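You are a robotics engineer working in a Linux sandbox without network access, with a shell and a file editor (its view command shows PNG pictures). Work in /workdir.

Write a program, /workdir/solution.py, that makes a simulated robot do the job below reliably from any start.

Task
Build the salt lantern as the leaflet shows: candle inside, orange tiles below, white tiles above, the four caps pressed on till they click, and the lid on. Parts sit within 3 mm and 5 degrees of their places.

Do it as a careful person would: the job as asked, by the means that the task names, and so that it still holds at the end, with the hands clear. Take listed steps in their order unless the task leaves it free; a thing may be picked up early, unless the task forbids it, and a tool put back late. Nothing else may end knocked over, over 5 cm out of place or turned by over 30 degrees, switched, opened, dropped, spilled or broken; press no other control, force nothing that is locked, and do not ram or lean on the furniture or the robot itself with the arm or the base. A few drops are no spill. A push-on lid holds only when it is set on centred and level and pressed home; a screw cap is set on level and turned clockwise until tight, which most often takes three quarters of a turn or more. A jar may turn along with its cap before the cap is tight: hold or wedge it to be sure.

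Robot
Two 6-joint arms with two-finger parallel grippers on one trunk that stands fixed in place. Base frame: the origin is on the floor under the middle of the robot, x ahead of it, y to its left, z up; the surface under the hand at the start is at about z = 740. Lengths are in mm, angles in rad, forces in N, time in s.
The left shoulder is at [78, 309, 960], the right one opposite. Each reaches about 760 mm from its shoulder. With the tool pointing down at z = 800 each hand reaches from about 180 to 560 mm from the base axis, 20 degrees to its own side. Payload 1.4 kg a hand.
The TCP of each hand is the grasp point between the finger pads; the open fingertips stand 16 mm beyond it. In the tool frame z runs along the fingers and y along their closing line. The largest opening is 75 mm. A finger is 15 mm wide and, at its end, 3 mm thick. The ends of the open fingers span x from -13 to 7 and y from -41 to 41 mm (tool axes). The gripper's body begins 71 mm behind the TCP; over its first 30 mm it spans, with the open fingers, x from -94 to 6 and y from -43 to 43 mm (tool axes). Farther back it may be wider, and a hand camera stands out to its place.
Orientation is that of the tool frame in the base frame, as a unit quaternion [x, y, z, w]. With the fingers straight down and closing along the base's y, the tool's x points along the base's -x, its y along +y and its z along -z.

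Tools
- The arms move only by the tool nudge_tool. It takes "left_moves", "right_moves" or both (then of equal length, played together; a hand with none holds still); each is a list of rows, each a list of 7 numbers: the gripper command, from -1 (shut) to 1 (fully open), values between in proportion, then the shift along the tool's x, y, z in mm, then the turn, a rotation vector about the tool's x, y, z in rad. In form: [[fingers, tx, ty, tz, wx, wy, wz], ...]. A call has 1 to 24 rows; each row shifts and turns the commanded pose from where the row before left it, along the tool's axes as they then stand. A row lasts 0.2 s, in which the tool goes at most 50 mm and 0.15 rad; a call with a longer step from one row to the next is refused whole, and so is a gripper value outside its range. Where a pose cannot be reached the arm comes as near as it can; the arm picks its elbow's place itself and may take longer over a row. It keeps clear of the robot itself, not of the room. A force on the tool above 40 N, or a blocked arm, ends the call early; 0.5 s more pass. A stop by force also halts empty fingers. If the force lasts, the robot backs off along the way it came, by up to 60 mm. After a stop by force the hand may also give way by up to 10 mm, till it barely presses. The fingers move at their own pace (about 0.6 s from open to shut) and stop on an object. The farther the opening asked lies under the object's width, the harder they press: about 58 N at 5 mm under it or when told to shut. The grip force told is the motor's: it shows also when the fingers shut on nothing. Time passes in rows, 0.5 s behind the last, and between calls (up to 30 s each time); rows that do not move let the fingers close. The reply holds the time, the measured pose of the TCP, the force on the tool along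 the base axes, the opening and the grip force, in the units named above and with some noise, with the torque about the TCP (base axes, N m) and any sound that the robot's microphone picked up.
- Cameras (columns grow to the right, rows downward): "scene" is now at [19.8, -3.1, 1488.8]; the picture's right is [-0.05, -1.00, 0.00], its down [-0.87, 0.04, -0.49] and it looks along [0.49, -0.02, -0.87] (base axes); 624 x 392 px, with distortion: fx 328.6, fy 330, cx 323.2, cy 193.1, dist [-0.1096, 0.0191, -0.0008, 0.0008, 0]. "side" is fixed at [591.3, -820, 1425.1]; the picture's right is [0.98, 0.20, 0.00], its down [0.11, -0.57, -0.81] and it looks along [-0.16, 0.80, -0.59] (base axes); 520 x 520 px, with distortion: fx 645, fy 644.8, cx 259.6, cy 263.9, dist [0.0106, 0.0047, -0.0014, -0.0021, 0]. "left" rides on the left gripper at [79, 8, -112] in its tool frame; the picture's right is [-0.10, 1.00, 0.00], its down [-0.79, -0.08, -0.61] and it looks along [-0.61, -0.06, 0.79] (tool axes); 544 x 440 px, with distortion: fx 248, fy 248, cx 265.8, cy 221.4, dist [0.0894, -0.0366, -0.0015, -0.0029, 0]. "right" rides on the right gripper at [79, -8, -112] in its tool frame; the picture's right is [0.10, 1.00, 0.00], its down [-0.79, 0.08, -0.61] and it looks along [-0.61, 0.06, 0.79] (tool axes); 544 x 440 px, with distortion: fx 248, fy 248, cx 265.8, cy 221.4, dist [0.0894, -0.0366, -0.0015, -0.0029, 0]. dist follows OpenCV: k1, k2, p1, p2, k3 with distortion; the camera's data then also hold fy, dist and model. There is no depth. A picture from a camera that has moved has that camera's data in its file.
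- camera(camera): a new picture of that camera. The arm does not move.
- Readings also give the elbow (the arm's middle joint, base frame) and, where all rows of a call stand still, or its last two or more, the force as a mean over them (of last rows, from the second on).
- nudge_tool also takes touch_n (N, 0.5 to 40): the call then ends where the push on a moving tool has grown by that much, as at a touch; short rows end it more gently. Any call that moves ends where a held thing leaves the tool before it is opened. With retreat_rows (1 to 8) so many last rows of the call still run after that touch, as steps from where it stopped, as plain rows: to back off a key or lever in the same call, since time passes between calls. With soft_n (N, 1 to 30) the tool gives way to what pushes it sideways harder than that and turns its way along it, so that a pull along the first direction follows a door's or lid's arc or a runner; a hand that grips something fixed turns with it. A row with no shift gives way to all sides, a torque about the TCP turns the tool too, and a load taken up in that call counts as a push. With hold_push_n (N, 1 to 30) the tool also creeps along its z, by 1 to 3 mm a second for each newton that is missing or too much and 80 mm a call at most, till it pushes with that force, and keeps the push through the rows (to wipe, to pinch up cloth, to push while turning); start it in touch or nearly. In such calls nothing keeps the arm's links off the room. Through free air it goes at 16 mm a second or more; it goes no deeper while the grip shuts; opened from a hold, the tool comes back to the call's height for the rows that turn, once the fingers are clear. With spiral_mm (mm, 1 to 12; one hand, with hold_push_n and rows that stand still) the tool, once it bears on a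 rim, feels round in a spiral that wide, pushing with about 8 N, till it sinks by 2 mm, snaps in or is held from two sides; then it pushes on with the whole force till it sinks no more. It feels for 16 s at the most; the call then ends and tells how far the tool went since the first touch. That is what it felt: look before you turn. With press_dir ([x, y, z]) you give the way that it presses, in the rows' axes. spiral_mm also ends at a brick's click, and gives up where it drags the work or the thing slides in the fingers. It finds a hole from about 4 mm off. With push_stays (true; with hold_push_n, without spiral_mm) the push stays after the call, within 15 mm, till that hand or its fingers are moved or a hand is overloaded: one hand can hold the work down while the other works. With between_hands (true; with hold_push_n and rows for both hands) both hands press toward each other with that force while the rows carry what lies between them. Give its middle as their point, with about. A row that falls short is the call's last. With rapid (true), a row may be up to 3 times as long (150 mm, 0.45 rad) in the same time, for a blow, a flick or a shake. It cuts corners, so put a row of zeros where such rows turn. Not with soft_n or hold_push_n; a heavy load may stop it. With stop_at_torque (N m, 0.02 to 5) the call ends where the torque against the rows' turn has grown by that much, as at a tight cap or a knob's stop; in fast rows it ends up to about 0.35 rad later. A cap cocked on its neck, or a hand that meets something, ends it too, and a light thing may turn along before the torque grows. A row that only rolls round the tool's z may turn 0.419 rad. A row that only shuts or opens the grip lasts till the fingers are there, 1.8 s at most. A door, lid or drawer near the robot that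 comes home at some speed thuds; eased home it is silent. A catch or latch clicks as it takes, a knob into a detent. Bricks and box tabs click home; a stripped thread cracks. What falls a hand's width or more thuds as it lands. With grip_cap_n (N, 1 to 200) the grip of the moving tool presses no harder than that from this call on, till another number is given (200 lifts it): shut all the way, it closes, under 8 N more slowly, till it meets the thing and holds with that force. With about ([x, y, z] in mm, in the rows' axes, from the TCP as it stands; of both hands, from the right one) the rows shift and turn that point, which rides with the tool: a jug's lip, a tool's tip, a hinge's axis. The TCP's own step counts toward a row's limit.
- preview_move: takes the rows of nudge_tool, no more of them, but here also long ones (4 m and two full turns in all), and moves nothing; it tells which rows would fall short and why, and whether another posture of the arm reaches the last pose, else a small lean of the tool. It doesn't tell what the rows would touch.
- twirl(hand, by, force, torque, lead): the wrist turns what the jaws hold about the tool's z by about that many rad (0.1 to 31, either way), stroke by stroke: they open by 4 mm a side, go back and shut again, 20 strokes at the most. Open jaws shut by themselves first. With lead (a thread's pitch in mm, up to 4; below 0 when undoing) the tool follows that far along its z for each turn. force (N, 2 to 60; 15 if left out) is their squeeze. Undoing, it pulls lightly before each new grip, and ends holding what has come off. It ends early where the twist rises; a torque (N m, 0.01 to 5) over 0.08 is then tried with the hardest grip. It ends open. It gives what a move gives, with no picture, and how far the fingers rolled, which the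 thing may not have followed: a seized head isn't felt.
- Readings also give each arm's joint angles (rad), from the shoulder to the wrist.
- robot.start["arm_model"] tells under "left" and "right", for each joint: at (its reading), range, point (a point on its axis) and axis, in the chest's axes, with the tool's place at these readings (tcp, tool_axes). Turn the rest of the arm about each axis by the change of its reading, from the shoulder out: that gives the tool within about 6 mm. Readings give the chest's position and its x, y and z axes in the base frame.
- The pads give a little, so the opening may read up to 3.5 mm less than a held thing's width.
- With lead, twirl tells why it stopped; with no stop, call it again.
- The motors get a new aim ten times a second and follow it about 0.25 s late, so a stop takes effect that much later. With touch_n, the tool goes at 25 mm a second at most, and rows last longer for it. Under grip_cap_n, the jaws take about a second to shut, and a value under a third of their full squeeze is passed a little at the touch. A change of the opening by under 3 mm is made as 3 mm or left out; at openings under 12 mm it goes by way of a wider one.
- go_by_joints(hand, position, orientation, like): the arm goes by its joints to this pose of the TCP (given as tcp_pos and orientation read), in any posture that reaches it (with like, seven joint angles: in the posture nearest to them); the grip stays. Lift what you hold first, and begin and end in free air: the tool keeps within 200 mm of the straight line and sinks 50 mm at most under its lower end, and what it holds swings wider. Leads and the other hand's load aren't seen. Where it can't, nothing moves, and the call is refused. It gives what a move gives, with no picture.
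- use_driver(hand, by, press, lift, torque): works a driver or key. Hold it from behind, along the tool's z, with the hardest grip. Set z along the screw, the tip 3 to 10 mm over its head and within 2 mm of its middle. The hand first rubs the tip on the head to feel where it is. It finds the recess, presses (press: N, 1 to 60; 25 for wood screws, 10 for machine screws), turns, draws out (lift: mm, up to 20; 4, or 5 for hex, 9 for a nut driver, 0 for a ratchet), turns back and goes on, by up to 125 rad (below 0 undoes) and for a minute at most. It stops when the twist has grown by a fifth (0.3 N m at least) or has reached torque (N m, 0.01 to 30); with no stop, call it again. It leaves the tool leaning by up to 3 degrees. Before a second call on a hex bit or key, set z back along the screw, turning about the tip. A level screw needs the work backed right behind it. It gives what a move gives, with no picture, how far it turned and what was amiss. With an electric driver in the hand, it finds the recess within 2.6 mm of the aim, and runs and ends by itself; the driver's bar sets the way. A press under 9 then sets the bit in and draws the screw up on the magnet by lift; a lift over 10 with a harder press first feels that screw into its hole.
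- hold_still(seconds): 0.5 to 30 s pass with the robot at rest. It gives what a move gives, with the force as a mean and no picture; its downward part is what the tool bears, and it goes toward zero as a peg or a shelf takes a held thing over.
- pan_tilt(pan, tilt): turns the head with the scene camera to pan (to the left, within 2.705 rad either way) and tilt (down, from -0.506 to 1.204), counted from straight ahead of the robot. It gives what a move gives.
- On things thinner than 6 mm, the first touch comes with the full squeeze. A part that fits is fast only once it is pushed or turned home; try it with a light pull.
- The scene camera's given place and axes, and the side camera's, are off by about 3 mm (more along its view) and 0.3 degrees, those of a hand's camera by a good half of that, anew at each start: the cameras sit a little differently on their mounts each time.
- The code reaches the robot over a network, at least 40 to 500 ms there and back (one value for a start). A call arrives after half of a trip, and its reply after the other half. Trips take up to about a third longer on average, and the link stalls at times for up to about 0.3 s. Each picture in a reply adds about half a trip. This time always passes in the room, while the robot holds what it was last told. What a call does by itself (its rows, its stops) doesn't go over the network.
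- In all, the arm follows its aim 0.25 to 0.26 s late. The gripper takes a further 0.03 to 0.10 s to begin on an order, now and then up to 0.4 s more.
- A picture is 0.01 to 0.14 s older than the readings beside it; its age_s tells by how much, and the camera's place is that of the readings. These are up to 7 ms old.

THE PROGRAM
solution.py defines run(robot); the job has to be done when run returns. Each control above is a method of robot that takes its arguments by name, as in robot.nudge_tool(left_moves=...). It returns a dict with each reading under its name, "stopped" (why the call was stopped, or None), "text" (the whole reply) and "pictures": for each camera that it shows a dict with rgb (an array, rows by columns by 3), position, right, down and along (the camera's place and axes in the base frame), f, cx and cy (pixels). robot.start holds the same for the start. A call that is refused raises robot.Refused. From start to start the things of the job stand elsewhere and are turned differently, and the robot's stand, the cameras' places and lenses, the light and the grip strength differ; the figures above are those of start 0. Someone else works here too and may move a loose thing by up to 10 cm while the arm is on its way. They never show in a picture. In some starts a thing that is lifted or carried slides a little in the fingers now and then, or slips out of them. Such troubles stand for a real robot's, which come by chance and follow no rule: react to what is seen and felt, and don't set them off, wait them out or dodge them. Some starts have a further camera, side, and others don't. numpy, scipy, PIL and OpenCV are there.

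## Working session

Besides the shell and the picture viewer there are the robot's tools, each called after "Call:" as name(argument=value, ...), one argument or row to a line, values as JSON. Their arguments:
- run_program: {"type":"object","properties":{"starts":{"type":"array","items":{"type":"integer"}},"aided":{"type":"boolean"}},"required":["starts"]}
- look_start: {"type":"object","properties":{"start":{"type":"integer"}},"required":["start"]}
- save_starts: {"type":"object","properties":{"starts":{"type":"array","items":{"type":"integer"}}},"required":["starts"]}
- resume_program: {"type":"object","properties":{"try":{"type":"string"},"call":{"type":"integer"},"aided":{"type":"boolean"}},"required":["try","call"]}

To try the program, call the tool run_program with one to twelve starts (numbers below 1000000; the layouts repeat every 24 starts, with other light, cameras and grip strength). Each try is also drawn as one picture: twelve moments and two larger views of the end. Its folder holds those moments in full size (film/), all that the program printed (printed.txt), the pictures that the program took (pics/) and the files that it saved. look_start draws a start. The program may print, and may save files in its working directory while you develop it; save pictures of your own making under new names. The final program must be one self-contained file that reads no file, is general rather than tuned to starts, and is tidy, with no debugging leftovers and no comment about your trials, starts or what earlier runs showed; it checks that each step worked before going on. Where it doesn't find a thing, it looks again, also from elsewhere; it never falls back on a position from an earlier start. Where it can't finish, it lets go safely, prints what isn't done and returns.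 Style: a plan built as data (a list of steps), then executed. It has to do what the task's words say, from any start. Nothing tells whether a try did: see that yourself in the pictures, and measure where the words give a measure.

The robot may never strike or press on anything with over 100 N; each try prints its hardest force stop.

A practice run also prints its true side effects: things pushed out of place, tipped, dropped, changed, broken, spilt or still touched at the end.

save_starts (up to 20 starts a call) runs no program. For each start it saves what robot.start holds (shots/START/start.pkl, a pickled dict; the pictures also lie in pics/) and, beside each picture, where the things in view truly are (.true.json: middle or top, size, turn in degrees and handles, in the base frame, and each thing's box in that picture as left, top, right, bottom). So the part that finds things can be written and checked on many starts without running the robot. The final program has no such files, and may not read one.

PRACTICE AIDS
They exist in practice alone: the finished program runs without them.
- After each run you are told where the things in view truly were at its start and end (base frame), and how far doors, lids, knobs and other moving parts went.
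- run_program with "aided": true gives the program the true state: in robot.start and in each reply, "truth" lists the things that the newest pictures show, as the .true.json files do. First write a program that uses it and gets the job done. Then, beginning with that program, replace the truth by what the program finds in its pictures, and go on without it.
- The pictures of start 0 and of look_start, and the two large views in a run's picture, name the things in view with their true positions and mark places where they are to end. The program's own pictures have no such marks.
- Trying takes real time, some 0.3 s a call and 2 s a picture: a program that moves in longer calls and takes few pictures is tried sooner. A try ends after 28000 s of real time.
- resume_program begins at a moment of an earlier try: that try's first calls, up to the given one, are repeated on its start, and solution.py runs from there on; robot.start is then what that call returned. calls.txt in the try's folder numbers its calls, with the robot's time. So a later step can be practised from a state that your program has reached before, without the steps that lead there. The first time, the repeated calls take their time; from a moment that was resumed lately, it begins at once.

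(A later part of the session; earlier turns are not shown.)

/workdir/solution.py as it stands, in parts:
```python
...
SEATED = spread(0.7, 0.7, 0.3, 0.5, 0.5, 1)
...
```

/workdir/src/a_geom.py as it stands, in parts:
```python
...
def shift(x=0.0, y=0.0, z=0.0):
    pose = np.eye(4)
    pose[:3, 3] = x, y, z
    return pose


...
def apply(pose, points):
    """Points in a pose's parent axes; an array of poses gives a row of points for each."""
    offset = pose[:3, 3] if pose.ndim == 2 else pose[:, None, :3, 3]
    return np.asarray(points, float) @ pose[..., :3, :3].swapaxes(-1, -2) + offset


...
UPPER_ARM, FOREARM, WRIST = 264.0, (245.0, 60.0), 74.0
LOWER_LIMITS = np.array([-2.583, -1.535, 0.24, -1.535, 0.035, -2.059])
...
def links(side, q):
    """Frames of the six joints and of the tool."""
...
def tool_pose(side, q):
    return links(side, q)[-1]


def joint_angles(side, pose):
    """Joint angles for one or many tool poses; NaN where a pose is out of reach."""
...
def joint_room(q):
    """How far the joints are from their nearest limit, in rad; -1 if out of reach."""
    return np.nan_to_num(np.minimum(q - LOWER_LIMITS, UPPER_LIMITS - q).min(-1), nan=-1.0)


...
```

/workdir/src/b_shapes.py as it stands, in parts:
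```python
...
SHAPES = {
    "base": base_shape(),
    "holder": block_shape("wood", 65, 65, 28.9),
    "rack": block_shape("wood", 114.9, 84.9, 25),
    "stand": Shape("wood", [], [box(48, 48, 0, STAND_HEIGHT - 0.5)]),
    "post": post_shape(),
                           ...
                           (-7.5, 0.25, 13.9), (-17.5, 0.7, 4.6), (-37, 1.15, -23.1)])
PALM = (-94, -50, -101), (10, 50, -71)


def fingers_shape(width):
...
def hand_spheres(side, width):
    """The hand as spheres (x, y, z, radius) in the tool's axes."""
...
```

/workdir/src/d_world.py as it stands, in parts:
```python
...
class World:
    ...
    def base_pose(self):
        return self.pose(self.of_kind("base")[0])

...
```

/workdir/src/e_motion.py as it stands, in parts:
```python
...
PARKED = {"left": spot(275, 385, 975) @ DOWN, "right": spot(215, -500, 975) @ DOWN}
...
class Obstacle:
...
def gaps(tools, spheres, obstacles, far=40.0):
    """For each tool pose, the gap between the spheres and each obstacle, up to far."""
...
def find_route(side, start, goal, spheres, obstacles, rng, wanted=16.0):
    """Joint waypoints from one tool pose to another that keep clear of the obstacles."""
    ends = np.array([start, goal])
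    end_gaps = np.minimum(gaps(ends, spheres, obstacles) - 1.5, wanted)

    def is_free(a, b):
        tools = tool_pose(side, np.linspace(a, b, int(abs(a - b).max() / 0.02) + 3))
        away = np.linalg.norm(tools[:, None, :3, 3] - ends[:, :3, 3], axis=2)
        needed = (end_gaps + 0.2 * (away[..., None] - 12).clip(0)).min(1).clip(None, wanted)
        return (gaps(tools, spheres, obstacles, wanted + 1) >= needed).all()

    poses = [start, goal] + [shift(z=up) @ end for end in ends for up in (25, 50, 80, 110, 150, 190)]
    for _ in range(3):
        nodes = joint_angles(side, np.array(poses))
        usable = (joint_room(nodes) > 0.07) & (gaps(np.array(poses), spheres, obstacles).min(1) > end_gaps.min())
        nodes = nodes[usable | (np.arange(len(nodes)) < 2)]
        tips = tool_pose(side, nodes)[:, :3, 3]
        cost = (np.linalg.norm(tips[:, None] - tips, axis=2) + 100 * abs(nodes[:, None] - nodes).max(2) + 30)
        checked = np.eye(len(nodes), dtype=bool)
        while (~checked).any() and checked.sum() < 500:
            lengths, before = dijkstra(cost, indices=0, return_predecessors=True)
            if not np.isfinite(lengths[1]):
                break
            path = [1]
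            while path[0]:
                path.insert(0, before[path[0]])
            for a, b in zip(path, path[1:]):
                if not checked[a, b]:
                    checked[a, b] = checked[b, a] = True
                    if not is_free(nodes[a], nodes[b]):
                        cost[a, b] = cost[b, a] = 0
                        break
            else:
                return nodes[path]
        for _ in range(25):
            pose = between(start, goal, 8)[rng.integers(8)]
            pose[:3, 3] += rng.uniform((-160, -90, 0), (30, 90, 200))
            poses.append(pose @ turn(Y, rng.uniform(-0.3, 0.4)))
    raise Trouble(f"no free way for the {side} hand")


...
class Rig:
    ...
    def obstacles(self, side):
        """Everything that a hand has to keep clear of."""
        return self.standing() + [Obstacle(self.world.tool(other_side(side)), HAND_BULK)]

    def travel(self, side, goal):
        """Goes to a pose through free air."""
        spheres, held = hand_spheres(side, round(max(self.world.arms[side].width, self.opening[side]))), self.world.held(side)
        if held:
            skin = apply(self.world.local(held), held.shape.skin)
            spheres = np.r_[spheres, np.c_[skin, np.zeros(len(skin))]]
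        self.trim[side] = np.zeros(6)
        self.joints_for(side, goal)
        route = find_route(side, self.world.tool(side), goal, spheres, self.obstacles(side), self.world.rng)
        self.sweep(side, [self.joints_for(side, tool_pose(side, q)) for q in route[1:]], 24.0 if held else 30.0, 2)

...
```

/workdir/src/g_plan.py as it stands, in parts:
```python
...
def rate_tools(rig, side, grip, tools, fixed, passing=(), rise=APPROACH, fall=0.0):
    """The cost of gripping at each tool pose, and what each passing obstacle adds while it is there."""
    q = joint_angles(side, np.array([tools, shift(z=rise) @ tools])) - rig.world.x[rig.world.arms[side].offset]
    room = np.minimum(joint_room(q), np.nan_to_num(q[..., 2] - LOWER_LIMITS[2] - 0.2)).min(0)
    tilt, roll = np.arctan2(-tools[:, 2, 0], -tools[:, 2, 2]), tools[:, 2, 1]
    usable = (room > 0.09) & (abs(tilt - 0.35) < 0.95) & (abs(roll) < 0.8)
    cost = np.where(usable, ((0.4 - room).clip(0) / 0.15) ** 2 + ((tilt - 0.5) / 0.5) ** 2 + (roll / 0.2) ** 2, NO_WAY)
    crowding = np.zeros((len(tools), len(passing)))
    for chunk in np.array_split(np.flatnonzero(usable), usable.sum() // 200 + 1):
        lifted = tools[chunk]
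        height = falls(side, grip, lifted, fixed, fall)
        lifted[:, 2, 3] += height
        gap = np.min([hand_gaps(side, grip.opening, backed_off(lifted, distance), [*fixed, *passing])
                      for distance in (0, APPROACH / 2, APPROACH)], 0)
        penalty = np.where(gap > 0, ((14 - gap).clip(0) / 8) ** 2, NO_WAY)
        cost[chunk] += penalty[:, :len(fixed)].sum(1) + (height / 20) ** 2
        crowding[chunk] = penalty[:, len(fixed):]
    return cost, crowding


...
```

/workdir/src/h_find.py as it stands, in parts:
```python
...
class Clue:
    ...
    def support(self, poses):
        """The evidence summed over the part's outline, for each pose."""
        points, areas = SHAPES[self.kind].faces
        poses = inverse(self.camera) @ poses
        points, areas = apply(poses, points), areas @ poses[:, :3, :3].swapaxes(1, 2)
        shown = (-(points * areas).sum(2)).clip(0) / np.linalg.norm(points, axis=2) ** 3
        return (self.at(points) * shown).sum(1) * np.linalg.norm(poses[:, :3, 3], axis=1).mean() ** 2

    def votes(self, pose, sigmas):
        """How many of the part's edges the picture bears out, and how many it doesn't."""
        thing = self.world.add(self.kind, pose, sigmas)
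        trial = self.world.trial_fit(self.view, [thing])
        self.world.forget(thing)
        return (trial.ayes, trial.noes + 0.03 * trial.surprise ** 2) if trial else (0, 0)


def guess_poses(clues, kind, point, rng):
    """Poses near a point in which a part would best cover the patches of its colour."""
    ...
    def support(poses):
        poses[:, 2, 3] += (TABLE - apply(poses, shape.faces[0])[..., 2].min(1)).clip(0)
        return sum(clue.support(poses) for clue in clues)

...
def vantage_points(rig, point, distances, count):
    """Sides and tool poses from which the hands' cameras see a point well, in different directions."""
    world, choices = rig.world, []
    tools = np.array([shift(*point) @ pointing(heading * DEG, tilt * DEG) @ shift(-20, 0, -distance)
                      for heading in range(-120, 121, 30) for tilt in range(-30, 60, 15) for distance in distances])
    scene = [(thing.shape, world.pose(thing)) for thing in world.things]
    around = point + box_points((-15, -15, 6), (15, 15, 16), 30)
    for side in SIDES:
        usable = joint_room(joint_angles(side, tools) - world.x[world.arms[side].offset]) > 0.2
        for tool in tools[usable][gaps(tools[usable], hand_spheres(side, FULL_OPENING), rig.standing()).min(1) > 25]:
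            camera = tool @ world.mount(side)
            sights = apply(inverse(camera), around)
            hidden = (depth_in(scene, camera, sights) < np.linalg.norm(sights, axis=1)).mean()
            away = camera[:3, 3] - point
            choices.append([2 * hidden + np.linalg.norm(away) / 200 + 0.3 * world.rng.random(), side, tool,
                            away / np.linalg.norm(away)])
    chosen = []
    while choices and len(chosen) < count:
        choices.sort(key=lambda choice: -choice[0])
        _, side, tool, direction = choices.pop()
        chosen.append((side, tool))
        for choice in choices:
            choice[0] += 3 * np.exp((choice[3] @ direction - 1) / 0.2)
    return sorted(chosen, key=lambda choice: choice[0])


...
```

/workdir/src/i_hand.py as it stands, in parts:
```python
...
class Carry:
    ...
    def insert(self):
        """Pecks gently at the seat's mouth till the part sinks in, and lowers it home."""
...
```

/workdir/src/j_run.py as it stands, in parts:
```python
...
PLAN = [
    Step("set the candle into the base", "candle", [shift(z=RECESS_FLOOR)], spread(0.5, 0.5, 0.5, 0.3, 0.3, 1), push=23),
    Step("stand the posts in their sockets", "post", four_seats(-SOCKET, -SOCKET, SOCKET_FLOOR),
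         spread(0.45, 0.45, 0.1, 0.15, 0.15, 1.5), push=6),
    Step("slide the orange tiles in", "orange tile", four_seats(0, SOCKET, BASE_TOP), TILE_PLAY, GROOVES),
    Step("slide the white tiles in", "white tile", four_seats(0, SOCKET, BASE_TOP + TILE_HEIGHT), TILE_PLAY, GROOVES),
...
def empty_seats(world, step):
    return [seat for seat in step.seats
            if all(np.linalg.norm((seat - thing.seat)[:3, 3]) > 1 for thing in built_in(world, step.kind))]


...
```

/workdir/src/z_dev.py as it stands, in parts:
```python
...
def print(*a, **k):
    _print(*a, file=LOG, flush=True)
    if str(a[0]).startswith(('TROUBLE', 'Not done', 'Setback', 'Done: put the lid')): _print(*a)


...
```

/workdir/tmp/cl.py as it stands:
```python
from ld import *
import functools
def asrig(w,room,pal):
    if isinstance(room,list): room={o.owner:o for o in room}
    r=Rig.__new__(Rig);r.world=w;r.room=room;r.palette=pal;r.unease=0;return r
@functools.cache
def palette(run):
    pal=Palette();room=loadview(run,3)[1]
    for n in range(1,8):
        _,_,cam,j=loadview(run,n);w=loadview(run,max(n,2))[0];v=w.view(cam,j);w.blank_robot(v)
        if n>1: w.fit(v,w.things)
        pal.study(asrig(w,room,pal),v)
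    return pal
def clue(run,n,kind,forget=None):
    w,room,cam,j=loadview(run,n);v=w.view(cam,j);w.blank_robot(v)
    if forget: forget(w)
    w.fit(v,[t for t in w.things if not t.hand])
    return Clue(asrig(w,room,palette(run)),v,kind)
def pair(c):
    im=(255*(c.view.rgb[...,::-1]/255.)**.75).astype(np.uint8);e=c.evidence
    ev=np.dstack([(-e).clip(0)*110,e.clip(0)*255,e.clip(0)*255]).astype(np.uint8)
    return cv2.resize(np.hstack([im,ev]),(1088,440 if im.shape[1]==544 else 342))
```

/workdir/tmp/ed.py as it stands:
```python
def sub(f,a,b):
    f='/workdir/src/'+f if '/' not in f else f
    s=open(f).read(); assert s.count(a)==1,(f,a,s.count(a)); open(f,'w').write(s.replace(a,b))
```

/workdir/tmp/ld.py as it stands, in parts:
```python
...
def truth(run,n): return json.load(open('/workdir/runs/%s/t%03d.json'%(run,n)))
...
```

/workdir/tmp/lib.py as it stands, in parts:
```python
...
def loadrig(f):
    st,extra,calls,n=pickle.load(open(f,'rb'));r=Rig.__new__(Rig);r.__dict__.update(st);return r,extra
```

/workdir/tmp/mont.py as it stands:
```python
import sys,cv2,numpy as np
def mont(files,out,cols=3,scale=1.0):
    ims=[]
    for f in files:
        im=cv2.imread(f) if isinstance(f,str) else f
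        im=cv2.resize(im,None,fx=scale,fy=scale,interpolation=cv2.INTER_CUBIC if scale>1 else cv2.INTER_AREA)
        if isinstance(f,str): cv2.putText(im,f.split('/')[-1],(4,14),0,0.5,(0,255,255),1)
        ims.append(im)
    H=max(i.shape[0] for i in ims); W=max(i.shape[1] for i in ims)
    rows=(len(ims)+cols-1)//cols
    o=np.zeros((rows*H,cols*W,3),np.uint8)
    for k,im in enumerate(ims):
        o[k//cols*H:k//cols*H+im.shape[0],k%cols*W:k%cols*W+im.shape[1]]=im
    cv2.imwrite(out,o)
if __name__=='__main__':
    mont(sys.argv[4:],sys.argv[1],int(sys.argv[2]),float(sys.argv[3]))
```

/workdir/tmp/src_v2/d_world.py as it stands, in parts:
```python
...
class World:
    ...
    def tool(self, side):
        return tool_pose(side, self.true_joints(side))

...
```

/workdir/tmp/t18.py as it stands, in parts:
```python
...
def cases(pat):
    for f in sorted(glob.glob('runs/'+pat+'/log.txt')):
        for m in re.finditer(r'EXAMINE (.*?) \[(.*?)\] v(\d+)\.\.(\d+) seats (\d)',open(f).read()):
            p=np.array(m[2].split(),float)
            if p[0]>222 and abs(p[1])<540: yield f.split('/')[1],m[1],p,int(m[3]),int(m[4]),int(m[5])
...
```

```bash
cd /workdir && cat > tmp/t19.py <<'E'
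from t18 import *
def case2(a):
    run,kind,point,n0,n1,ns=a
    if not ns: return ''
    cl=[clue(run,n,kind) for n in range(n0,n1+1)];w=copy.deepcopy(cl[-1].world)
    step=[s for s in PLAN if s.kind==kind][0];seats=empty_seats(w,step)
    g=guess_poses(cl,kind,point,w.rng)
    smax=sum(c.support(np.array([p for p,_,_ in g])) for c in cl).max()
    out=[]
    tr=[x for n in range(n0,n1+1) for x in truth(run,n) if all(k in x['name'] for k in kind.split())]
    for s in seats:
        P=w.base_pose()@s;c=apply(P,SHAPES[kind].centre)
        d=min([np.linalg.norm(x['centre']-c) for x in tr],default=99)
        sup=[cc.support(P[None])[0] for cc in cl]
        v=np.array([cc.votes(P,SEATED) for cc in cl])
        out.append('   seat %s d %.0f sup %s /%.0f votes %s %s'%(c,d,np.round(sup),smax,v.sum(0),v.round(1).tolist()))
    return '%s %s v%d %s\n'%(run,kind,n0,point)+'\n'.join(out)
if __name__=='__main__':
    for r in Pool(2).imap(case2,list(cases(sys.argv[1]))):
        if r: print(r,flush=True)
E
OMP_NUM_THREADS=1 python3 tmp/t19.py '01[67]_start*' 2>&1 | head -150
```

```text
016_start2 orange tile v62 [ 571.6 -102.4  793.1]
   seat [524.71 -55.18 793.15] d 58 sup [-3064. -2649.  -478.] /2360 votes [1.33 6.28] [[0.4, 2.3], [0.2, 2.3], [0.7, 1.7]]
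   seat [ 523.85 -149.17  793.1 ] d 67 sup [-1685. -1158.  -169.] /2360 votes [1.8 5.5] [[0.5, 1.1], [0.8, 3.0], [0.5, 1.4]]
   seat [ 571.28 -102.6   793.12] d 8 sup [-171.  504. 1652.] /2360 votes [8.15 1.03] [[3.4, 0.4], [2.6, 0.3], [2.1, 0.3]]
017_start1 orange tile v79 [522.5 -54.3 793. ]
   seat [476.52  -6.57 793.06] d 65 sup [ -264. -3617. -1566.] /1967 votes [1.95 6.24] [[1.3, 1.3], [0.5, 2.1], [0.1, 2.8]]
   seat [428.78 -52.81 793.07] d 65 sup [-2650. -1424. -2473.] /1967 votes [1.77 4.52] [[0.0, 1.5], [0.7, 2.0], [1.0, 1.0]]
   seat [522.76 -54.32 793.02] d 7 sup [844.   0. 241.] /1967 votes [6.57 0.55] [[2.4, 0.0], [0.0, 0.0], [4.2, 0.5]]
017_start4 orange tile v59 [ 441.  -410.4  765.1]
   seat [489.93 -54.08 792.99] d 264 sup [0. 0. 0.] /4322 votes [0 0] [[0, 0], [0, 0], [0, 0]]
   seat [ 442.66 -100.8   793.07] d 208 sup [0. 0. 0.] /4322 votes [0 0] [[0, 0], [0, 0], [0, 0]]
   seat [ 489.38 -148.07  792.89] d 175 sup [-2036.     0. -2108.] /4322 votes [0.54 2.44] [[0.4, 1.6], [0.0, 0.0], [0.2, 0.8]]
   seat [ 536.66 -101.35  792.8 ] d 227 sup [-976.    0.  -82.] /4322 votes [0.6 1.2] [[0.6, 1.2], [0.0, 0.0], [0.0, 0.0]]
017_start4 orange tile v62 [ 550.2 -369.6  776.3]
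   seat [489.86 -54.02 792.98] d 264 sup [-2444.     0.     0.] /145 votes [0.79 1.01] [[0.8, 1.0], [0.0, 0.0], [0.0, 0.0]]
   seat [ 442.58 -100.73  793.06] d 208 sup [0. 0. 0.] /145 votes [0 0] [[0, 0], [0, 0], [0, 0]]
   seat [ 489.29 -148.02  792.87] d 175 sup [-3912.     0.     0.] /145 votes [0.45 2.05] [[0.5, 2.0], [0.0, 0.0], [0.0, 0.0]]
   seat [ 536.57 -101.31  792.79] d 227 sup [-577.    0.    0.] /145 votes [1.73 1.02] [[1.7, 1.0], [0.0, 0.0], [0.0, 0.0]]
017_start4 orange tile v65 [ 425.9 -347.1  778.9]
   seat [489.95 -53.87 792.98] d 264 sup [    0. -1443.     0.] /3964 votes [0.44 1.36] [[0.0, 0.0], [0.4, 1.4], [0.0, 0.0]]
   seat [ 442.67 -100.59  793.07] d 209 sup [    0. -1544.     0.] /3964 votes [0.92 0.89] [[0.0, 0.0], [0.9, 0.9], [0.0, 0.0]]
   seat [ 489.38 -147.87  792.86] d 176 sup [-1400. -1736.     0.] /3964 votes [0.82 2.15] [[0.1, 0.9], [0.7, 1.3], [0.0, 0.0]]
   seat [ 536.66 -101.15  792.78] d 227 sup [   0. -592.    0.] /3964 votes [0.04 1.76] [[0.0, 0.0], [0.0, 1.8], [0.0, 0.0]]
017_start4 orange tile v69 [ 385.4 -417.1  758. ]
   seat [490.36 -53.3  793.  ] d 265 sup [   0. -813.    0.] /4876 votes [0.15 0.35] [[0.0, 0.0], [0.2, 0.4], [0.0, 0.0]]
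   seat [ 443.12 -100.06  793.08] d 209 sup [   0. -662.    0.] /4876 votes [1.   0.63] [[0.0, 0.0], [1.0, 0.6], [0.0, 0.0]]
   seat [ 489.88 -147.3   792.86] d 176 sup [    0. -3455.     0.] /4876 votes [0.86 0.94] [[0.0, 0.0], [0.9, 0.9], [0.0, 0.0]]
   seat [ 537.12 -100.55  792.77] d 228 sup [    0. -1416.     0.] /4876 votes [0.47 0.43] [[0.0, 0.0], [0.5, 0.4], [0.0, 0.0]]
017_start4 orange tile v72 [ 380.3 -380.7  758.5]
   seat [490.45 -53.11 792.99] d 265 sup [   0. -242.    0.] /3417 votes [0.25 0.75] [[0.0, 0.0], [0.2, 0.8], [0.0, 0.0]]
   seat [443.2  -99.85 793.08] d 209 sup [   0. -848.    0.] /3417 votes [1.2  0.43] [[0.0, 0.0], [1.2, 0.4], [0.0, 0.0]]
   seat [ 489.95 -147.1   792.85] d 176 sup [    0. -3140.     0.] /3417 votes [0.7 2.3] [[0.0, 0.0], [0.7, 2.3], [0.0, 0.0]]
   seat [ 537.2  -100.36  792.77] d 228 sup [    0. -1210.     0.] /3417 votes [0.45 0.6 ] [[0.0, 0.0], [0.4, 0.6], [0.0, 0.0]]
017_start4 orange tile v91 [ 537.2 -100.3  792.8]
   seat [490.03 -52.   792.96] d 58 sup [ -999. -3048. -2651.] /1396 votes [0.85 7.28] [[0.3, 2.7], [0.2, 2.4], [0.3, 2.2]]
   seat [ 489.69 -146.    792.9 ] d 62 sup [-2700. -2299. -1178.] /1396 votes [1.17 5.75] [[0.4, 2.2], [0.5, 0.7], [0.3, 2.8]]
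   seat [536.86 -99.18 792.8 ] d 10 sup [576.   0. 615.] /1396 votes [4.61 0.87] [[2.3, 0.4], [0.0, 0.0], [2.3, 0.5]]
017_start4 white tile v132 [ 524.9 -102.6  766.7]
   seat [490.06 -52.3  844.93] d 56 sup [-2432.  -410.   -73.] /1722 votes [3.7  2.94] [[1.4, 1.5], [1.3, 1.5], [1.0, 0.0]]
   seat [442.87 -99.11 844.99] d 70 sup [ -752. -2539. -1399.] /1722 votes [3.89 3.97] [[1.3, 0.8], [1.2, 1.6], [1.4, 1.5]]
   seat [ 489.67 -146.3   844.84] d 91 sup [-2527.  -409. -1429.] /1722 votes [4.94 4.74] [[1.6, 0.5], [1.8, 1.9], [1.6, 2.4]]
   seat [536.87 -99.5  844.78] d 81 sup [ -81. -204. -796.] /1722 votes [5.45 1.72] [[1.5, 0.1], [1.4, 0.7], [2.6, 0.9]]
017_start4 frame v170 [401.1  35.9 740. ]
   seat [489.85 -99.41 877.42] d 207 sup [ -21. -344.   -5.] /27922 votes [4.34 6.19] [[1.1, 2.2], [1.8, 1.8], [1.4, 2.1]]
017_start5 orange tile v83 [390.8 -48.2 767. ]
   seat [424.6   -6.93 793.11] d 46 sup [ -183. -1957. -2165.] /1498 votes [1.72 4.99] [[0.4, 1.1], [0.3, 2.2], [1.0, 1.7]]
   seat [376.39 -52.69 793.14] d 22 sup [-957.    0. -380.] /1498 votes [1.4  3.87] [[0.6, 1.9], [0.0, 0.0], [0.8, 2.0]]
   seat [ 422.14 -100.9   793.02] d 65 sup [ -576. -1704.  -597.] /1498 votes [2.94 5.86] [[1.7, 1.5], [0.5, 1.2], [0.8, 3.2]]
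   seat [470.35 -55.14 792.99] d 77 sup [-2754.  -892. -1286.] /1498 votes [2.41 5.81] [[0.5, 1.4], [1.4, 2.1], [0.5, 2.3]]
017_start5 orange tile v136 [375.8 -53.  793.1]
   seat [423.97  -7.5  793.17] d 45 sup [ -510. -1800.   576.] /2147 votes [1.87 4.36] [[1.1, 2.0], [0.6, 2.0], [0.1, 0.3]]
   seat [375.74 -53.24 793.11] d 24 sup [ 26. 254. 502.] /2147 votes [2.76 5.84] [[0.6, 2.0], [1.0, 1.2], [1.1, 2.7]]
017_start5 orange tile v140 [422.4 -86.6 766.9]
   seat [424.07  -7.52 793.14] d 45 sup [-1583.     0.  -862.] /1204 votes [1.45 2.14] [[0.9, 1.9], [0.0, 0.0], [0.6, 0.2]]
   seat [375.84 -53.25 793.12] d 24 sup [ 68. 138. 312.] /1204 votes [2.62 3.9 ] [[0.4, 1.7], [1.3, 1.1], [0.9, 1.1]]
017_start5 orange tile v143 [353.1 -53.4 765.3]
   seat [424.03  -7.58 793.15] d 45 sup [ -387.   767. -2198.] /2548 votes [1.76 4.35] [[1.2, 1.7], [0.1, 0.6], [0.4, 2.1]]
   seat [375.79 -53.3  793.13] d 24 sup [ 77. 594. 375.] /2548 votes [3.52 6.44] [[0.3, 2.3], [1.4, 2.4], [1.8, 1.8]]
017_start5 orange tile v147 [367.7 -17.8 767. ]
   seat [424.02  -7.45 793.13] d 45 sup [-1240.   -16. -2458.] /2389 votes [1.83 4.74] [[0.9, 1.7], [0.4, 1.4], [0.6, 1.7]]
   seat [375.78 -53.17 793.13] d 24 sup [ 47.  86. 793.] /2389 votes [2.   5.69] [[0.8, 1.6], [0.3, 2.2], [0.9, 1.9]]
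017_start5 orange tile v154 [481.9   7.9 766.9]
   seat [424.13  -6.88 793.1 ] d 45 sup [-1813. -1586. -2312.] /1053 votes [1.7  5.49] [[0.6, 1.2], [0.6, 2.0], [0.4, 2.3]]
   seat [375.91 -52.64 793.16] d 24 sup [125.  51. 430.] /1053 votes [2.44 4.  ] [[0.3, 0.8], [1.2, 2.1], [0.9, 1.0]]
017_start5 orange tile v157 [424.4 -66.3 803. ]
   seat [424.13  -6.91 793.1 ] d 45 sup [-2102. -1123. -2291.] /1286 votes [1.25 4.8 ] [[0.4, 2.1], [0.7, 1.5], [0.1, 1.2]]
   seat [375.93 -52.67 793.14] d 24 sup [ 74. 135. 297.] /1286 votes [2.08 3.22] [[0.3, 1.0], [1.5, 1.2], [0.2, 1.0]]
017_start5 orange tile v161 [379.8 -16.  815.1]
   seat [424.33  -7.04 793.08] d 45 sup [ -582. -1426. -2246.] /1072 votes [1.89 5.5 ] [[0.9, 2.0], [0.6, 2.0], [0.3, 1.6]]
   seat [376.09 -52.77 793.15] d 23 sup [196.  53.   0.] /1072 votes [3.8  2.22] [[2.6, 0.8], [1.2, 1.4], [0.0, 0.0]]
017_start5 orange tile v164 [ 358.6 -230.3  774.4]
   seat [424.32  -7.13 793.08] d 45 sup [    0.   180. -1257.] /64 votes [0.82 1.12] [[0.0, 0.0], [0.0, 0.0], [0.8, 1.1]]
   seat [376.07 -52.85 793.14] d 24 sup [  0. 562.   0.] /64 votes [1.45 2.05] [[0.0, 0.0], [1.5, 2.0], [0.0, 0.0]]
017_start5 orange tile v169 [422.4 -86.4 766.8]
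   seat [424.23  -7.19 793.05] d 45 sup [-2174.  -131.  1043.] /2180 votes [0.9 3.5] [[0.5, 2.0], [0.0, 1.0], [0.4, 0.5]]
   seat [375.96 -52.9  793.1 ] d 24 sup [ 52. 241. 569.] /2180 votes [1.87 4.3 ] [[0.3, 0.7], [1.4, 1.0], [0.2, 2.6]]
017_start5 orange tile v172 [353.3 -53.3 765. ]
   seat [424.3   -7.3  793.03] d 45 sup [-1274.  -757.   877.] /2015 votes [1.27 4.54] [[0.7, 1.9], [0.4, 2.1], [0.1, 0.6]]
   seat [376.03 -53.   793.1 ] d 24 sup [ 30. 202. 649.] /2015 votes [4.44 5.71] [[0.3, 2.0], [2.7, 1.3], [1.4, 2.3]]
017_start5 orange tile v184 [399.1 -44.8 766.9]
   seat [376.06 -52.92 793.11] d 25 sup [947. 197. 167.] /4332 votes [2.2  6.26] [[0.4, 2.1], [0.6, 2.1], [1.2, 2.1]]
017_start5 orange tile v188 [396.5 -44.3 766.9]
   seat [376.08 -52.98 793.12] d 25 sup [ 690.  219. -131.] /3458 votes [1.54 6.34] [[0.3, 2.2], [0.6, 2.0], [0.6, 2.1]]
017_start5 orange tile v192 [398.2 -44.7 766.9]
   seat [376.07 -52.98 793.13] d 25 sup [362.   3. 301.] /2881 votes [1.99 6.05] [[0.7, 1.9], [0.6, 2.0], [0.6, 2.2]]
017_start5 orange tile v196 [399.2 -39.4 766.9]
   seat [376.02 -53.02 793.12] d 25 sup [   2. -431.  447.] /2184 votes [1.26 4.13] [[0.0, 0.0], [0.9, 2.0], [0.3, 2.2]]
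017_start5 orange tile v200 [398.6 -43.8 766.9]
   seat [376.01 -53.05 793.12] d 25 sup [ 22. -86. -43.] /1444 votes [2.62 5.63] [[0.6, 2.0], [1.0, 1.8], [1.0, 1.8]]
017_start5 orange tile v204 [426.  116.7 761.6]
   seat [375.93 -53.08 793.08] d 25 sup [ 31. 156.   0.] /36 votes [0.71 0.96] [[0.4, 0.3], [0.3, 0.7], [0.0, 0.0]]
017_start5 orange tile v207 [ 358.8 -230.9  779.6]
   seat [375.84 -53.12 793.08] d 25 sup [ 0. 16.  0.] /53 votes [0.93 1.98] [[0.0, 0.0], [0.9, 2.0], [0.0, 0.0]]
```

```bash
cd /workdir && grep -n -B22 -A12 'no free way' runs/017_start5/log.txt | head -90; ls runs/017_start5/*.pkl | grep -v '/w' ; grep -c . runs/017_start5/log.txt
```

```text
138-    c139 creep err [-0.8 -1.2 -0.9] miss [1.5 -0.8 15.1 0.0 -0.3 0.2] F [-0.1 0.9 -1.1] 
139-    v42 right ok [-1.01  0.37 -1.19] whi0.13
140-      post(held) steady fit 0.98/90 (4.0:0.1 s1.4) d[-0.1 0.5 -0.0 0.3 -0.0 -0.0] TRUE [2.8 4.8 -0.1] tilt 4/0.5
141-    c141 creep err [0.1 -0.9 -1.0] miss [1.0 0.0 14.9 -0.1 -0.1 0.0] F [0.4 -1.1 0.0] 
142-    c142 creep err [-0.8 -1.5 -0.7] miss [2.0 -0.7 15.3 0.1 -0.5 -0.0] F [-0.2 -0.4 -0.7] 
143-    c143 creep err [-0.5 -2.1 -2.3] miss [2.4 -0.8 13.7 -0.3 -0.2 0.1] F [0.2 0.3 -1.7] 
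144-    c144 creep err [-1.4 -0.1 2.2] miss [0.4 -1.2 9.8 0.2 -0.3 0.1] F [-2.1 -0.5 3.0] (0, 0, -1.5)
145-    c145 creep err [0.3 -0.6 -0.2] miss [0.5 -0.0 15.7 -0.2 0.0 0.1] F [-0.1 1.1 -0.8] 
146-    v43 right ok [ 0.49 -0.55 -0.38] 
147-      post(held) steady fit 0.88/90 (3.7:0.5 s0.8) d[-0.0 0.2 -0.0 0.2 0.0 -0.0] TRUE [3.4 5.2 0.4] tilt 3/0.1
148-    c147 creep err [-0.3 -1.4 -0.3] miss [1.3 -0.6 15.6 -0.3 0.0 0.1] F [-0.3 0.9 -1.1] 
149-    c148 creep err [0.0 0.8 -0.3] miss [-1.0 0.1 15.7 0.1 0.1 -0.1] F [-0.3 -0.4 -1.0] 
150-    c149 creep err [-0.6 0.2 -3.9] miss [0.2 -1.5 3.5 -0.8 -0.3 0.1] F [1.0 1.3 0.1] (0, 0, -1.5)
151-    c150 creep err [-0.7 0.2 3.1] miss [0.1 -0.4 1.1 0.3 -0.2 -0.3] F [-2.0 -1.6 3.8] 
152-    c151 creep err [-1.8 1.1 0.1] miss [-1.1 -1.9 -0.9 -0.1 -0.1 0.5] F [-1.0 -1.3 5.4] (0, 0, -6)
153-    c152 creep err [-0.3 0.2 0.9] miss [-0.0 -0.4 0.9 -0.0 -0.2 -0.1] F [-1.5 0.9 2.8] (0, 0, -2)
154-    c153 grip 42 -> 42.2, tool moved [-1.3 -0.1 -1.8]
155-    c154 creep err [1.3 0.5 -1.4]  F [0.6 1.0 -1.6] 
156-    v44 right ok [-0.22 -0.46 -0.65] 
157-      post steady fit 0.93/353 (6.9:1.0 s1.5) d[-0.4 -0.1 0.1 0.0 -0.1 -0.9] TRUE [5.3 4.7 -0.4] tilt 0/0.2
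158-## state at call 156 post
159-== take post [530.2 87.1 822.0] left tilt 30 head 5 w21 cost 0.0 pinch [0.0 0.0 80.0] -> [471.8 -7.7 824.0] tilt 30 head -1 move 5 t=320
160:   give_up at call 156 no free way for the right hand
161-    c157 grip 64 -> 64.0, tool moved [0.0 0.0 0.0]
162:Setback: no free way for the right hand.
163-## state at call 157 post
164-== take post [453.6 150.7 822.0] left tilt 25 head 5 w21 cost 1.0 pinch [0.0 0.0 92.0] -> [375.4 -99.2 824.2] tilt 25 head -1 move 6 t=323
165:   give_up at call 157 no free way for the right hand
166-    c158 grip 64 -> 64.0, tool moved [0.0 0.0 0.0]
167:Setback: no free way for the right hand.
168-## state at call 158 post
169-== take post [453.6 150.7 822.0] left tilt 40 head -85 w21 cost 1.2 pinch [0.0 0.0 80.0] -> [375.4 -99.2 824.2] tilt 40 head -91 move 7 t=326
170:   give_up at call 158 no free way for the right hand
171-    c159 grip 64 -> 64.0, tool moved [0.0 0.0 0.0]
172:Setback: no free way for the right hand.
173-## state at call 159 post
174-== take post [530.2 87.1 822.0] left tilt 25 head 5 w21 cost 1.0 pinch [0.0 0.0 104.0] -> [471.8 -7.7 824.0] tilt 25 head -1 move 8 t=328
175:   give_up at call 159 no free way for the right hand
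176-    c160 grip 64 -> 64.0, tool moved [0.0 0.0 0.0]
177:Setback: no free way for the right hand.
178-## state at call 160 post
179-== take post [530.2 87.1 822.0] right tilt 60 head 95 w21 cost 4.9 pinch [0.0 0.0 85.0] -> [469.4 -101.6 823.9] tilt 60 head -1 move 9 t=331
180:   give_up at call 160 no free way for the right hand
181-    c161 grip 42 -> 42.2, tool moved [0.0 0.0 0.0]
182-    c162 creep err [-0.4 -0.6 -2.6]  F [1.2 1.2 -0.6] 
183:Setback: no free way for the right hand.
184-## state at call 163 post
185-== take post [453.6 150.7 822.0] left tilt 40 head 5 w21 cost 1.4 pinch [0.0 0.0 80.0] -> [375.4 -99.2 824.2] tilt 40 head -1 move 10 t=336
186-    v45 left ok [-1.07  0.11  0.21] 
187-      post MOVED fit 0.96/257 (9.2:0.6 s1.1) d[1.2 -0.0 0.1 0.0 -0.0 1.0] TRUE [0.2 6.3 -0.1] tilt 0/0.1 was 7.3:1.0
188-    c169 creep err [-0.7 0.6 0.8]  F [-0.7 0.5 -0.2] 
189-    v46 left ok [ 0.55 -0.18  0.47] pos0.39
190-      post MOVED fit 0.92/282 (8.6:0.9 s3.1) d[-1.2 0.2 0.4 0.0 -0.0 1.2] TRUE [1.4 6.3 -0.5] tilt 0/0.1 was 6.7:0.9
191-    c171 creep err [-1.0 0.5 -0.3]  F [0.4 -0.2 0.5] 
192-    v47 left ok [-0.05  0.71 -0.06] 
193-      post steady fit 0.93/171 (4.4:0.6 s0.9) d[-0.1 -0.0 0.0 0.0 0.0 0.1] TRUE [1.5 6.3 -0.6] tilt 0/0.1
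194-    c173 grip 0 -> 21.2, tool moved [-0.2 -0.2 0.2]
195-    v48 left ok [ 0.11  0.08 -0.19] 
runs/017_start5/s019.pkl
runs/017_start5/s064.pkl
runs/017_start5/s088.pkl
runs/017_start5/s121.pkl
runs/017_start5/s156.pkl
runs/017_start5/s157.pkl
runs/017_start5/s158.pkl
runs/017_start5/s159.pkl
runs/017_start5/s160.pkl
runs/017_start5/s163.pkl
runs/017_start5/s192.pkl
runs/017_start5/s259.pkl
runs/017_start5/s294.pkl
runs/017_start5/s315.pkl
runs/017_start5/s350.pkl
runs/017_start5/s468.pkl
runs/017_start5/s496.pkl
runs/017_start5/s536.pkl
runs/017_start5/s628.pkl
runs/017_start5/s675.pkl
runs/017_start5/s686.pkl
runs/017_start5/s697.pkl
runs/017_start5/s708.pkl
runs/017_start5/s719.pkl
runs/017_start5/x752.pkl
746
```

```bash
cd /workdir && grep -n '== take' runs/017_start5/log.txt | head -5; OMP_NUM_THREADS=1 python3 - <<'E'
import sys; sys.path.insert(0,'tmp')
from lib import *
r,_=loadrig('runs/017_start5/s156.pkl')
if isinstance(r.room,list): r.room={o.owner:o for o in r.room}
side='right';T=r.world.tool(side);print(T, joint_angles(side,T), joint_room(joint_angles(side,T)))
sp=hand_spheres(side,42);obs=r.obstacles(side)
for up in (0,25,50,80,110,150,190):
    P=shift(z=up)@T
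    g=gaps(P[None],sp,obs)[0];q=joint_angles(side,P)
    print(up,q,joint_room(q),[(getattr(o.owner,'kind',o.owner),round(x,1)) for o,x in zip(obs,g) if x<40])
print(joint_angles(side,PARKED[side]),gaps(PARKED[side][None],sp,obs).min())
E
```

```text
8:== take candle [385.1 402.8 771.1] left tilt 30 head -59 w38 cost 0.0 pinch [0.0 0.0 30.0] -> [428.2 -50.8 790.4] tilt 30 head -46 move 1 t=43
61:== take post [463.0 85.2 822.1] right tilt 30 head 6 w21 cost 0.0 pinch [0.0 0.0 80.0] -> [474.2 -96.8 823.8] tilt 30 head 89 move 2 t=128
93:== take post [410.7 -96.9 778.1] right tilt 10 head -4 w21 cost 23.1 pinch [0.0 0.0 104.0] -> [240.0 -20.0 751.0] tilt 10 head 150 move 3 t=201
120:== take post [240.8 -21.1 751.0] right tilt -25 head -30 w21 cost 6.8 pinch [0.0 0.0 60.0] -> [378.7 -4.9 824.1] tilt 65 head -1 move 4 t=252
159:== take post [530.2 87.1 822.0] left tilt 30 head 5 w21 cost 0.0 pinch [0.0 0.0 80.0] -> [471.8 -7.7 824.0] tilt 30 head -1 move 5 t=320
[[ -0.38   0.02   0.93 364.32]
 [  0.     1.    -0.02  -4.46]
 [ -0.93  -0.01  -0.38 859.8 ]
 [  0.     0.     0.     1.  ]] [ 1.06  0.4   2.27 -0.38  2.53  0.62] 0.5769893443103289
0 [ 1.06  0.4   2.27 -0.38  2.53  0.62] 0.5769893443103289 [('plate', np.float64(30.2)), ('post', np.float64(9.7))]
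25 [ 1.06  0.32  2.25 -0.28  2.53  0.62] 0.5769893443103289 [('post', np.float64(9.8))]
50 [ 1.06  0.25  2.21 -0.17  2.53  0.62] 0.5769893443103289 [('post', np.float64(16.3))]
80 [ 1.06  0.19  2.15 -0.05  2.53  0.62] 0.5769893443103289 [('post', np.float64(37.5))]
110 [1.06 0.13 2.08 0.07 2.53 0.62] 0.5769893443103289 []
150 [1.06 0.08 1.97 0.23 2.53 0.62] 0.5769893443103289 []
190 [1.06 0.06 1.84 0.39 2.53 0.62] 0.5769893443103289 []
[-0.79  0.04  1.81  1.3   1.57 -0.79] 40.0
```

```bash
cd /workdir && OMP_NUM_THREADS=1 python3 - <<'E'
import sys; sys.path.insert(0,'tmp')
from lib import *
r,_=loadrig('runs/017_start5/s156.pkl')
if isinstance(r.room,list): r.room={o.owner:o for o in r.room}
side='right';T=r.world.tool(side)
sp=hand_spheres(side,42);obs=r.obstacles(side)
for up in (80,190):
  a=joint_angles(side,shift(z=up)@T);b=joint_angles(side,PARKED[side])
  for q in np.linspace(a,b,12):
    P=tool_pose(side,q);g=gaps(P[None],sp,obs)[0]
    print(up,P[:3,3],[(getattr(o.owner,'kind',o.owner),round(float(x),1)) for o,x in zip(obs,g) if x<40])
E
```

```text
80 [364.32  -4.46 939.8 ] [('post', 37.5)]
80 [398.77 -60.86 934.88] []
80 [ 421.69 -121.8   931.67] []
80 [ 432.64 -184.57  930.22] []
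80 [ 431.86 -246.51  930.51] []
80 [ 420.14 -305.17  932.47] []
80 [ 398.77 -358.41  936.02] []
80 [ 369.46 -404.48  941.07] []
80 [ 334.22 -442.13  947.54] []
80 [ 295.23 -470.63  955.36] []
80 [ 254.76 -489.79  964.51] []
80 [ 215. -500.  975.] []
190 [ 364.32   -4.46 1049.8 ] []
190 [ 397.27  -62.72 1035.51] []
190 [ 418.45 -124.66 1022.74] []
190 [ 427.73 -187.63 1011.56] []
190 [ 425.58 -249.08 1001.97] []
190 [ 413.01 -306.77  993.93] []
190 [ 391.45 -358.79  987.37] []
190 [ 362.64 -403.69  982.23] []
190 [ 328.55 -440.48  978.44] []
190 [ 291.23 -468.69  975.97] []
190 [ 252.75 -488.35  974.81] []
190 [ 215. -500.  975.] []
```

```bash
cd /workdir && cat tmp/ed.py && cd tmp && python3 - <<'E'
from ed import sub
sub('e_motion.py','''    def is_free(a, b):
''','''    def is_free(a, b, near):
''')
sub('e_motion.py','(away[..., None] - 12).clip(0)','(away[..., None] - near).clip(0)')
sub('e_motion.py','''    for _ in range(3):
        nodes = joint_angles''','''    for near in (12, 40, 80, 120):
        nodes = joint_angles''')
sub('e_motion.py','is_free(nodes[a], nodes[b]):','is_free(nodes[a], nodes[b], near):')
sub('e_motion.py','rng.uniform((-160, -90, 0), (30, 90, 200))','rng.uniform((-160, -90, 0), (90, 90, 200))')
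sub('e_motion.py','''    """Joint waypoints from one tool pose to another that keep clear of the obstacles."""''',
'''    """Joint waypoints from one tool pose to another that keep clear of the obstacles.

    Near its ends, a route may pass an obstacle as closely as those ends do.
    """''')
# forearm vs wall / leaflet
sub('b_shapes.py','''PALM = (-94, -50, -101), (10, 50, -71)
''','''PALM = (-94, -50, -101), (10, 50, -71)
FOREARM_SPHERES = np.array([(t * FOREARM[0], 0, t * FOREARM[1], 55) for t in np.linspace(0, 1, 5)])
''')
sub('e_motion.py','''    def travel(self, side, goal):''','''    def leeway(self, side, tools):
        """How far the joints stay from their limits at each tool pose; -1 if the arm doesn't fit there."""
        q = joint_angles(side, tools)
        forearms = links(side, np.nan_to_num(q))[2]
        fits = gaps(forearms, FOREARM_SPHERES, [self.room["wall"], self.room["leaflet"]]).min(1) > 20
        q -= self.world.x[self.world.arms[side].offset]
        return np.where(fits, np.minimum(joint_room(q), np.nan_to_num(q[:, 2] - LOWER_LIMITS[2] - 0.2)), -1)

    def travel(self, side, goal):''')
sub('g_plan.py','''    q = joint_angles(side, np.array([tools, shift(z=rise) @ tools])) - rig.world.x[rig.world.arms[side].offset]
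    room = np.minimum(joint_room(q), np.nan_to_num(q[..., 2] - LOWER_LIMITS[2] - 0.2)).min(0)
''','''    room = np.minimum(rig.leeway(side, tools), rig.leeway(side, shift(z=rise) @ tools))
''')
sub('h_find.py','''        usable = joint_room(joint_angles(side, tools) - world.x[world.arms[side].offset]) > 0.2
''','''        usable = rig.leeway(side, tools) > 0.2
''')
E
cd /workdir; grep -n -i 'lean\|side effect\|touch' runs/017_start*/printed.txt | head -20; ls runs/017_start0 | grep -v '^[wvt][0-9]'
```

```text
def sub(f,a,b):
    f='/workdir/src/'+f if '/' not in f else f
    s=open(f).read(); assert s.count(a)==1,(f,a,s.count(a)); open(f,'w').write(s.replace(a,b))
calls.txt
film
film.png
log.txt
pics
printed.txt
s044.pkl
s067.pkl
s081.pkl
s094.pkl
s095.pkl
s110.pkl
solution.py
x125.pkl
```

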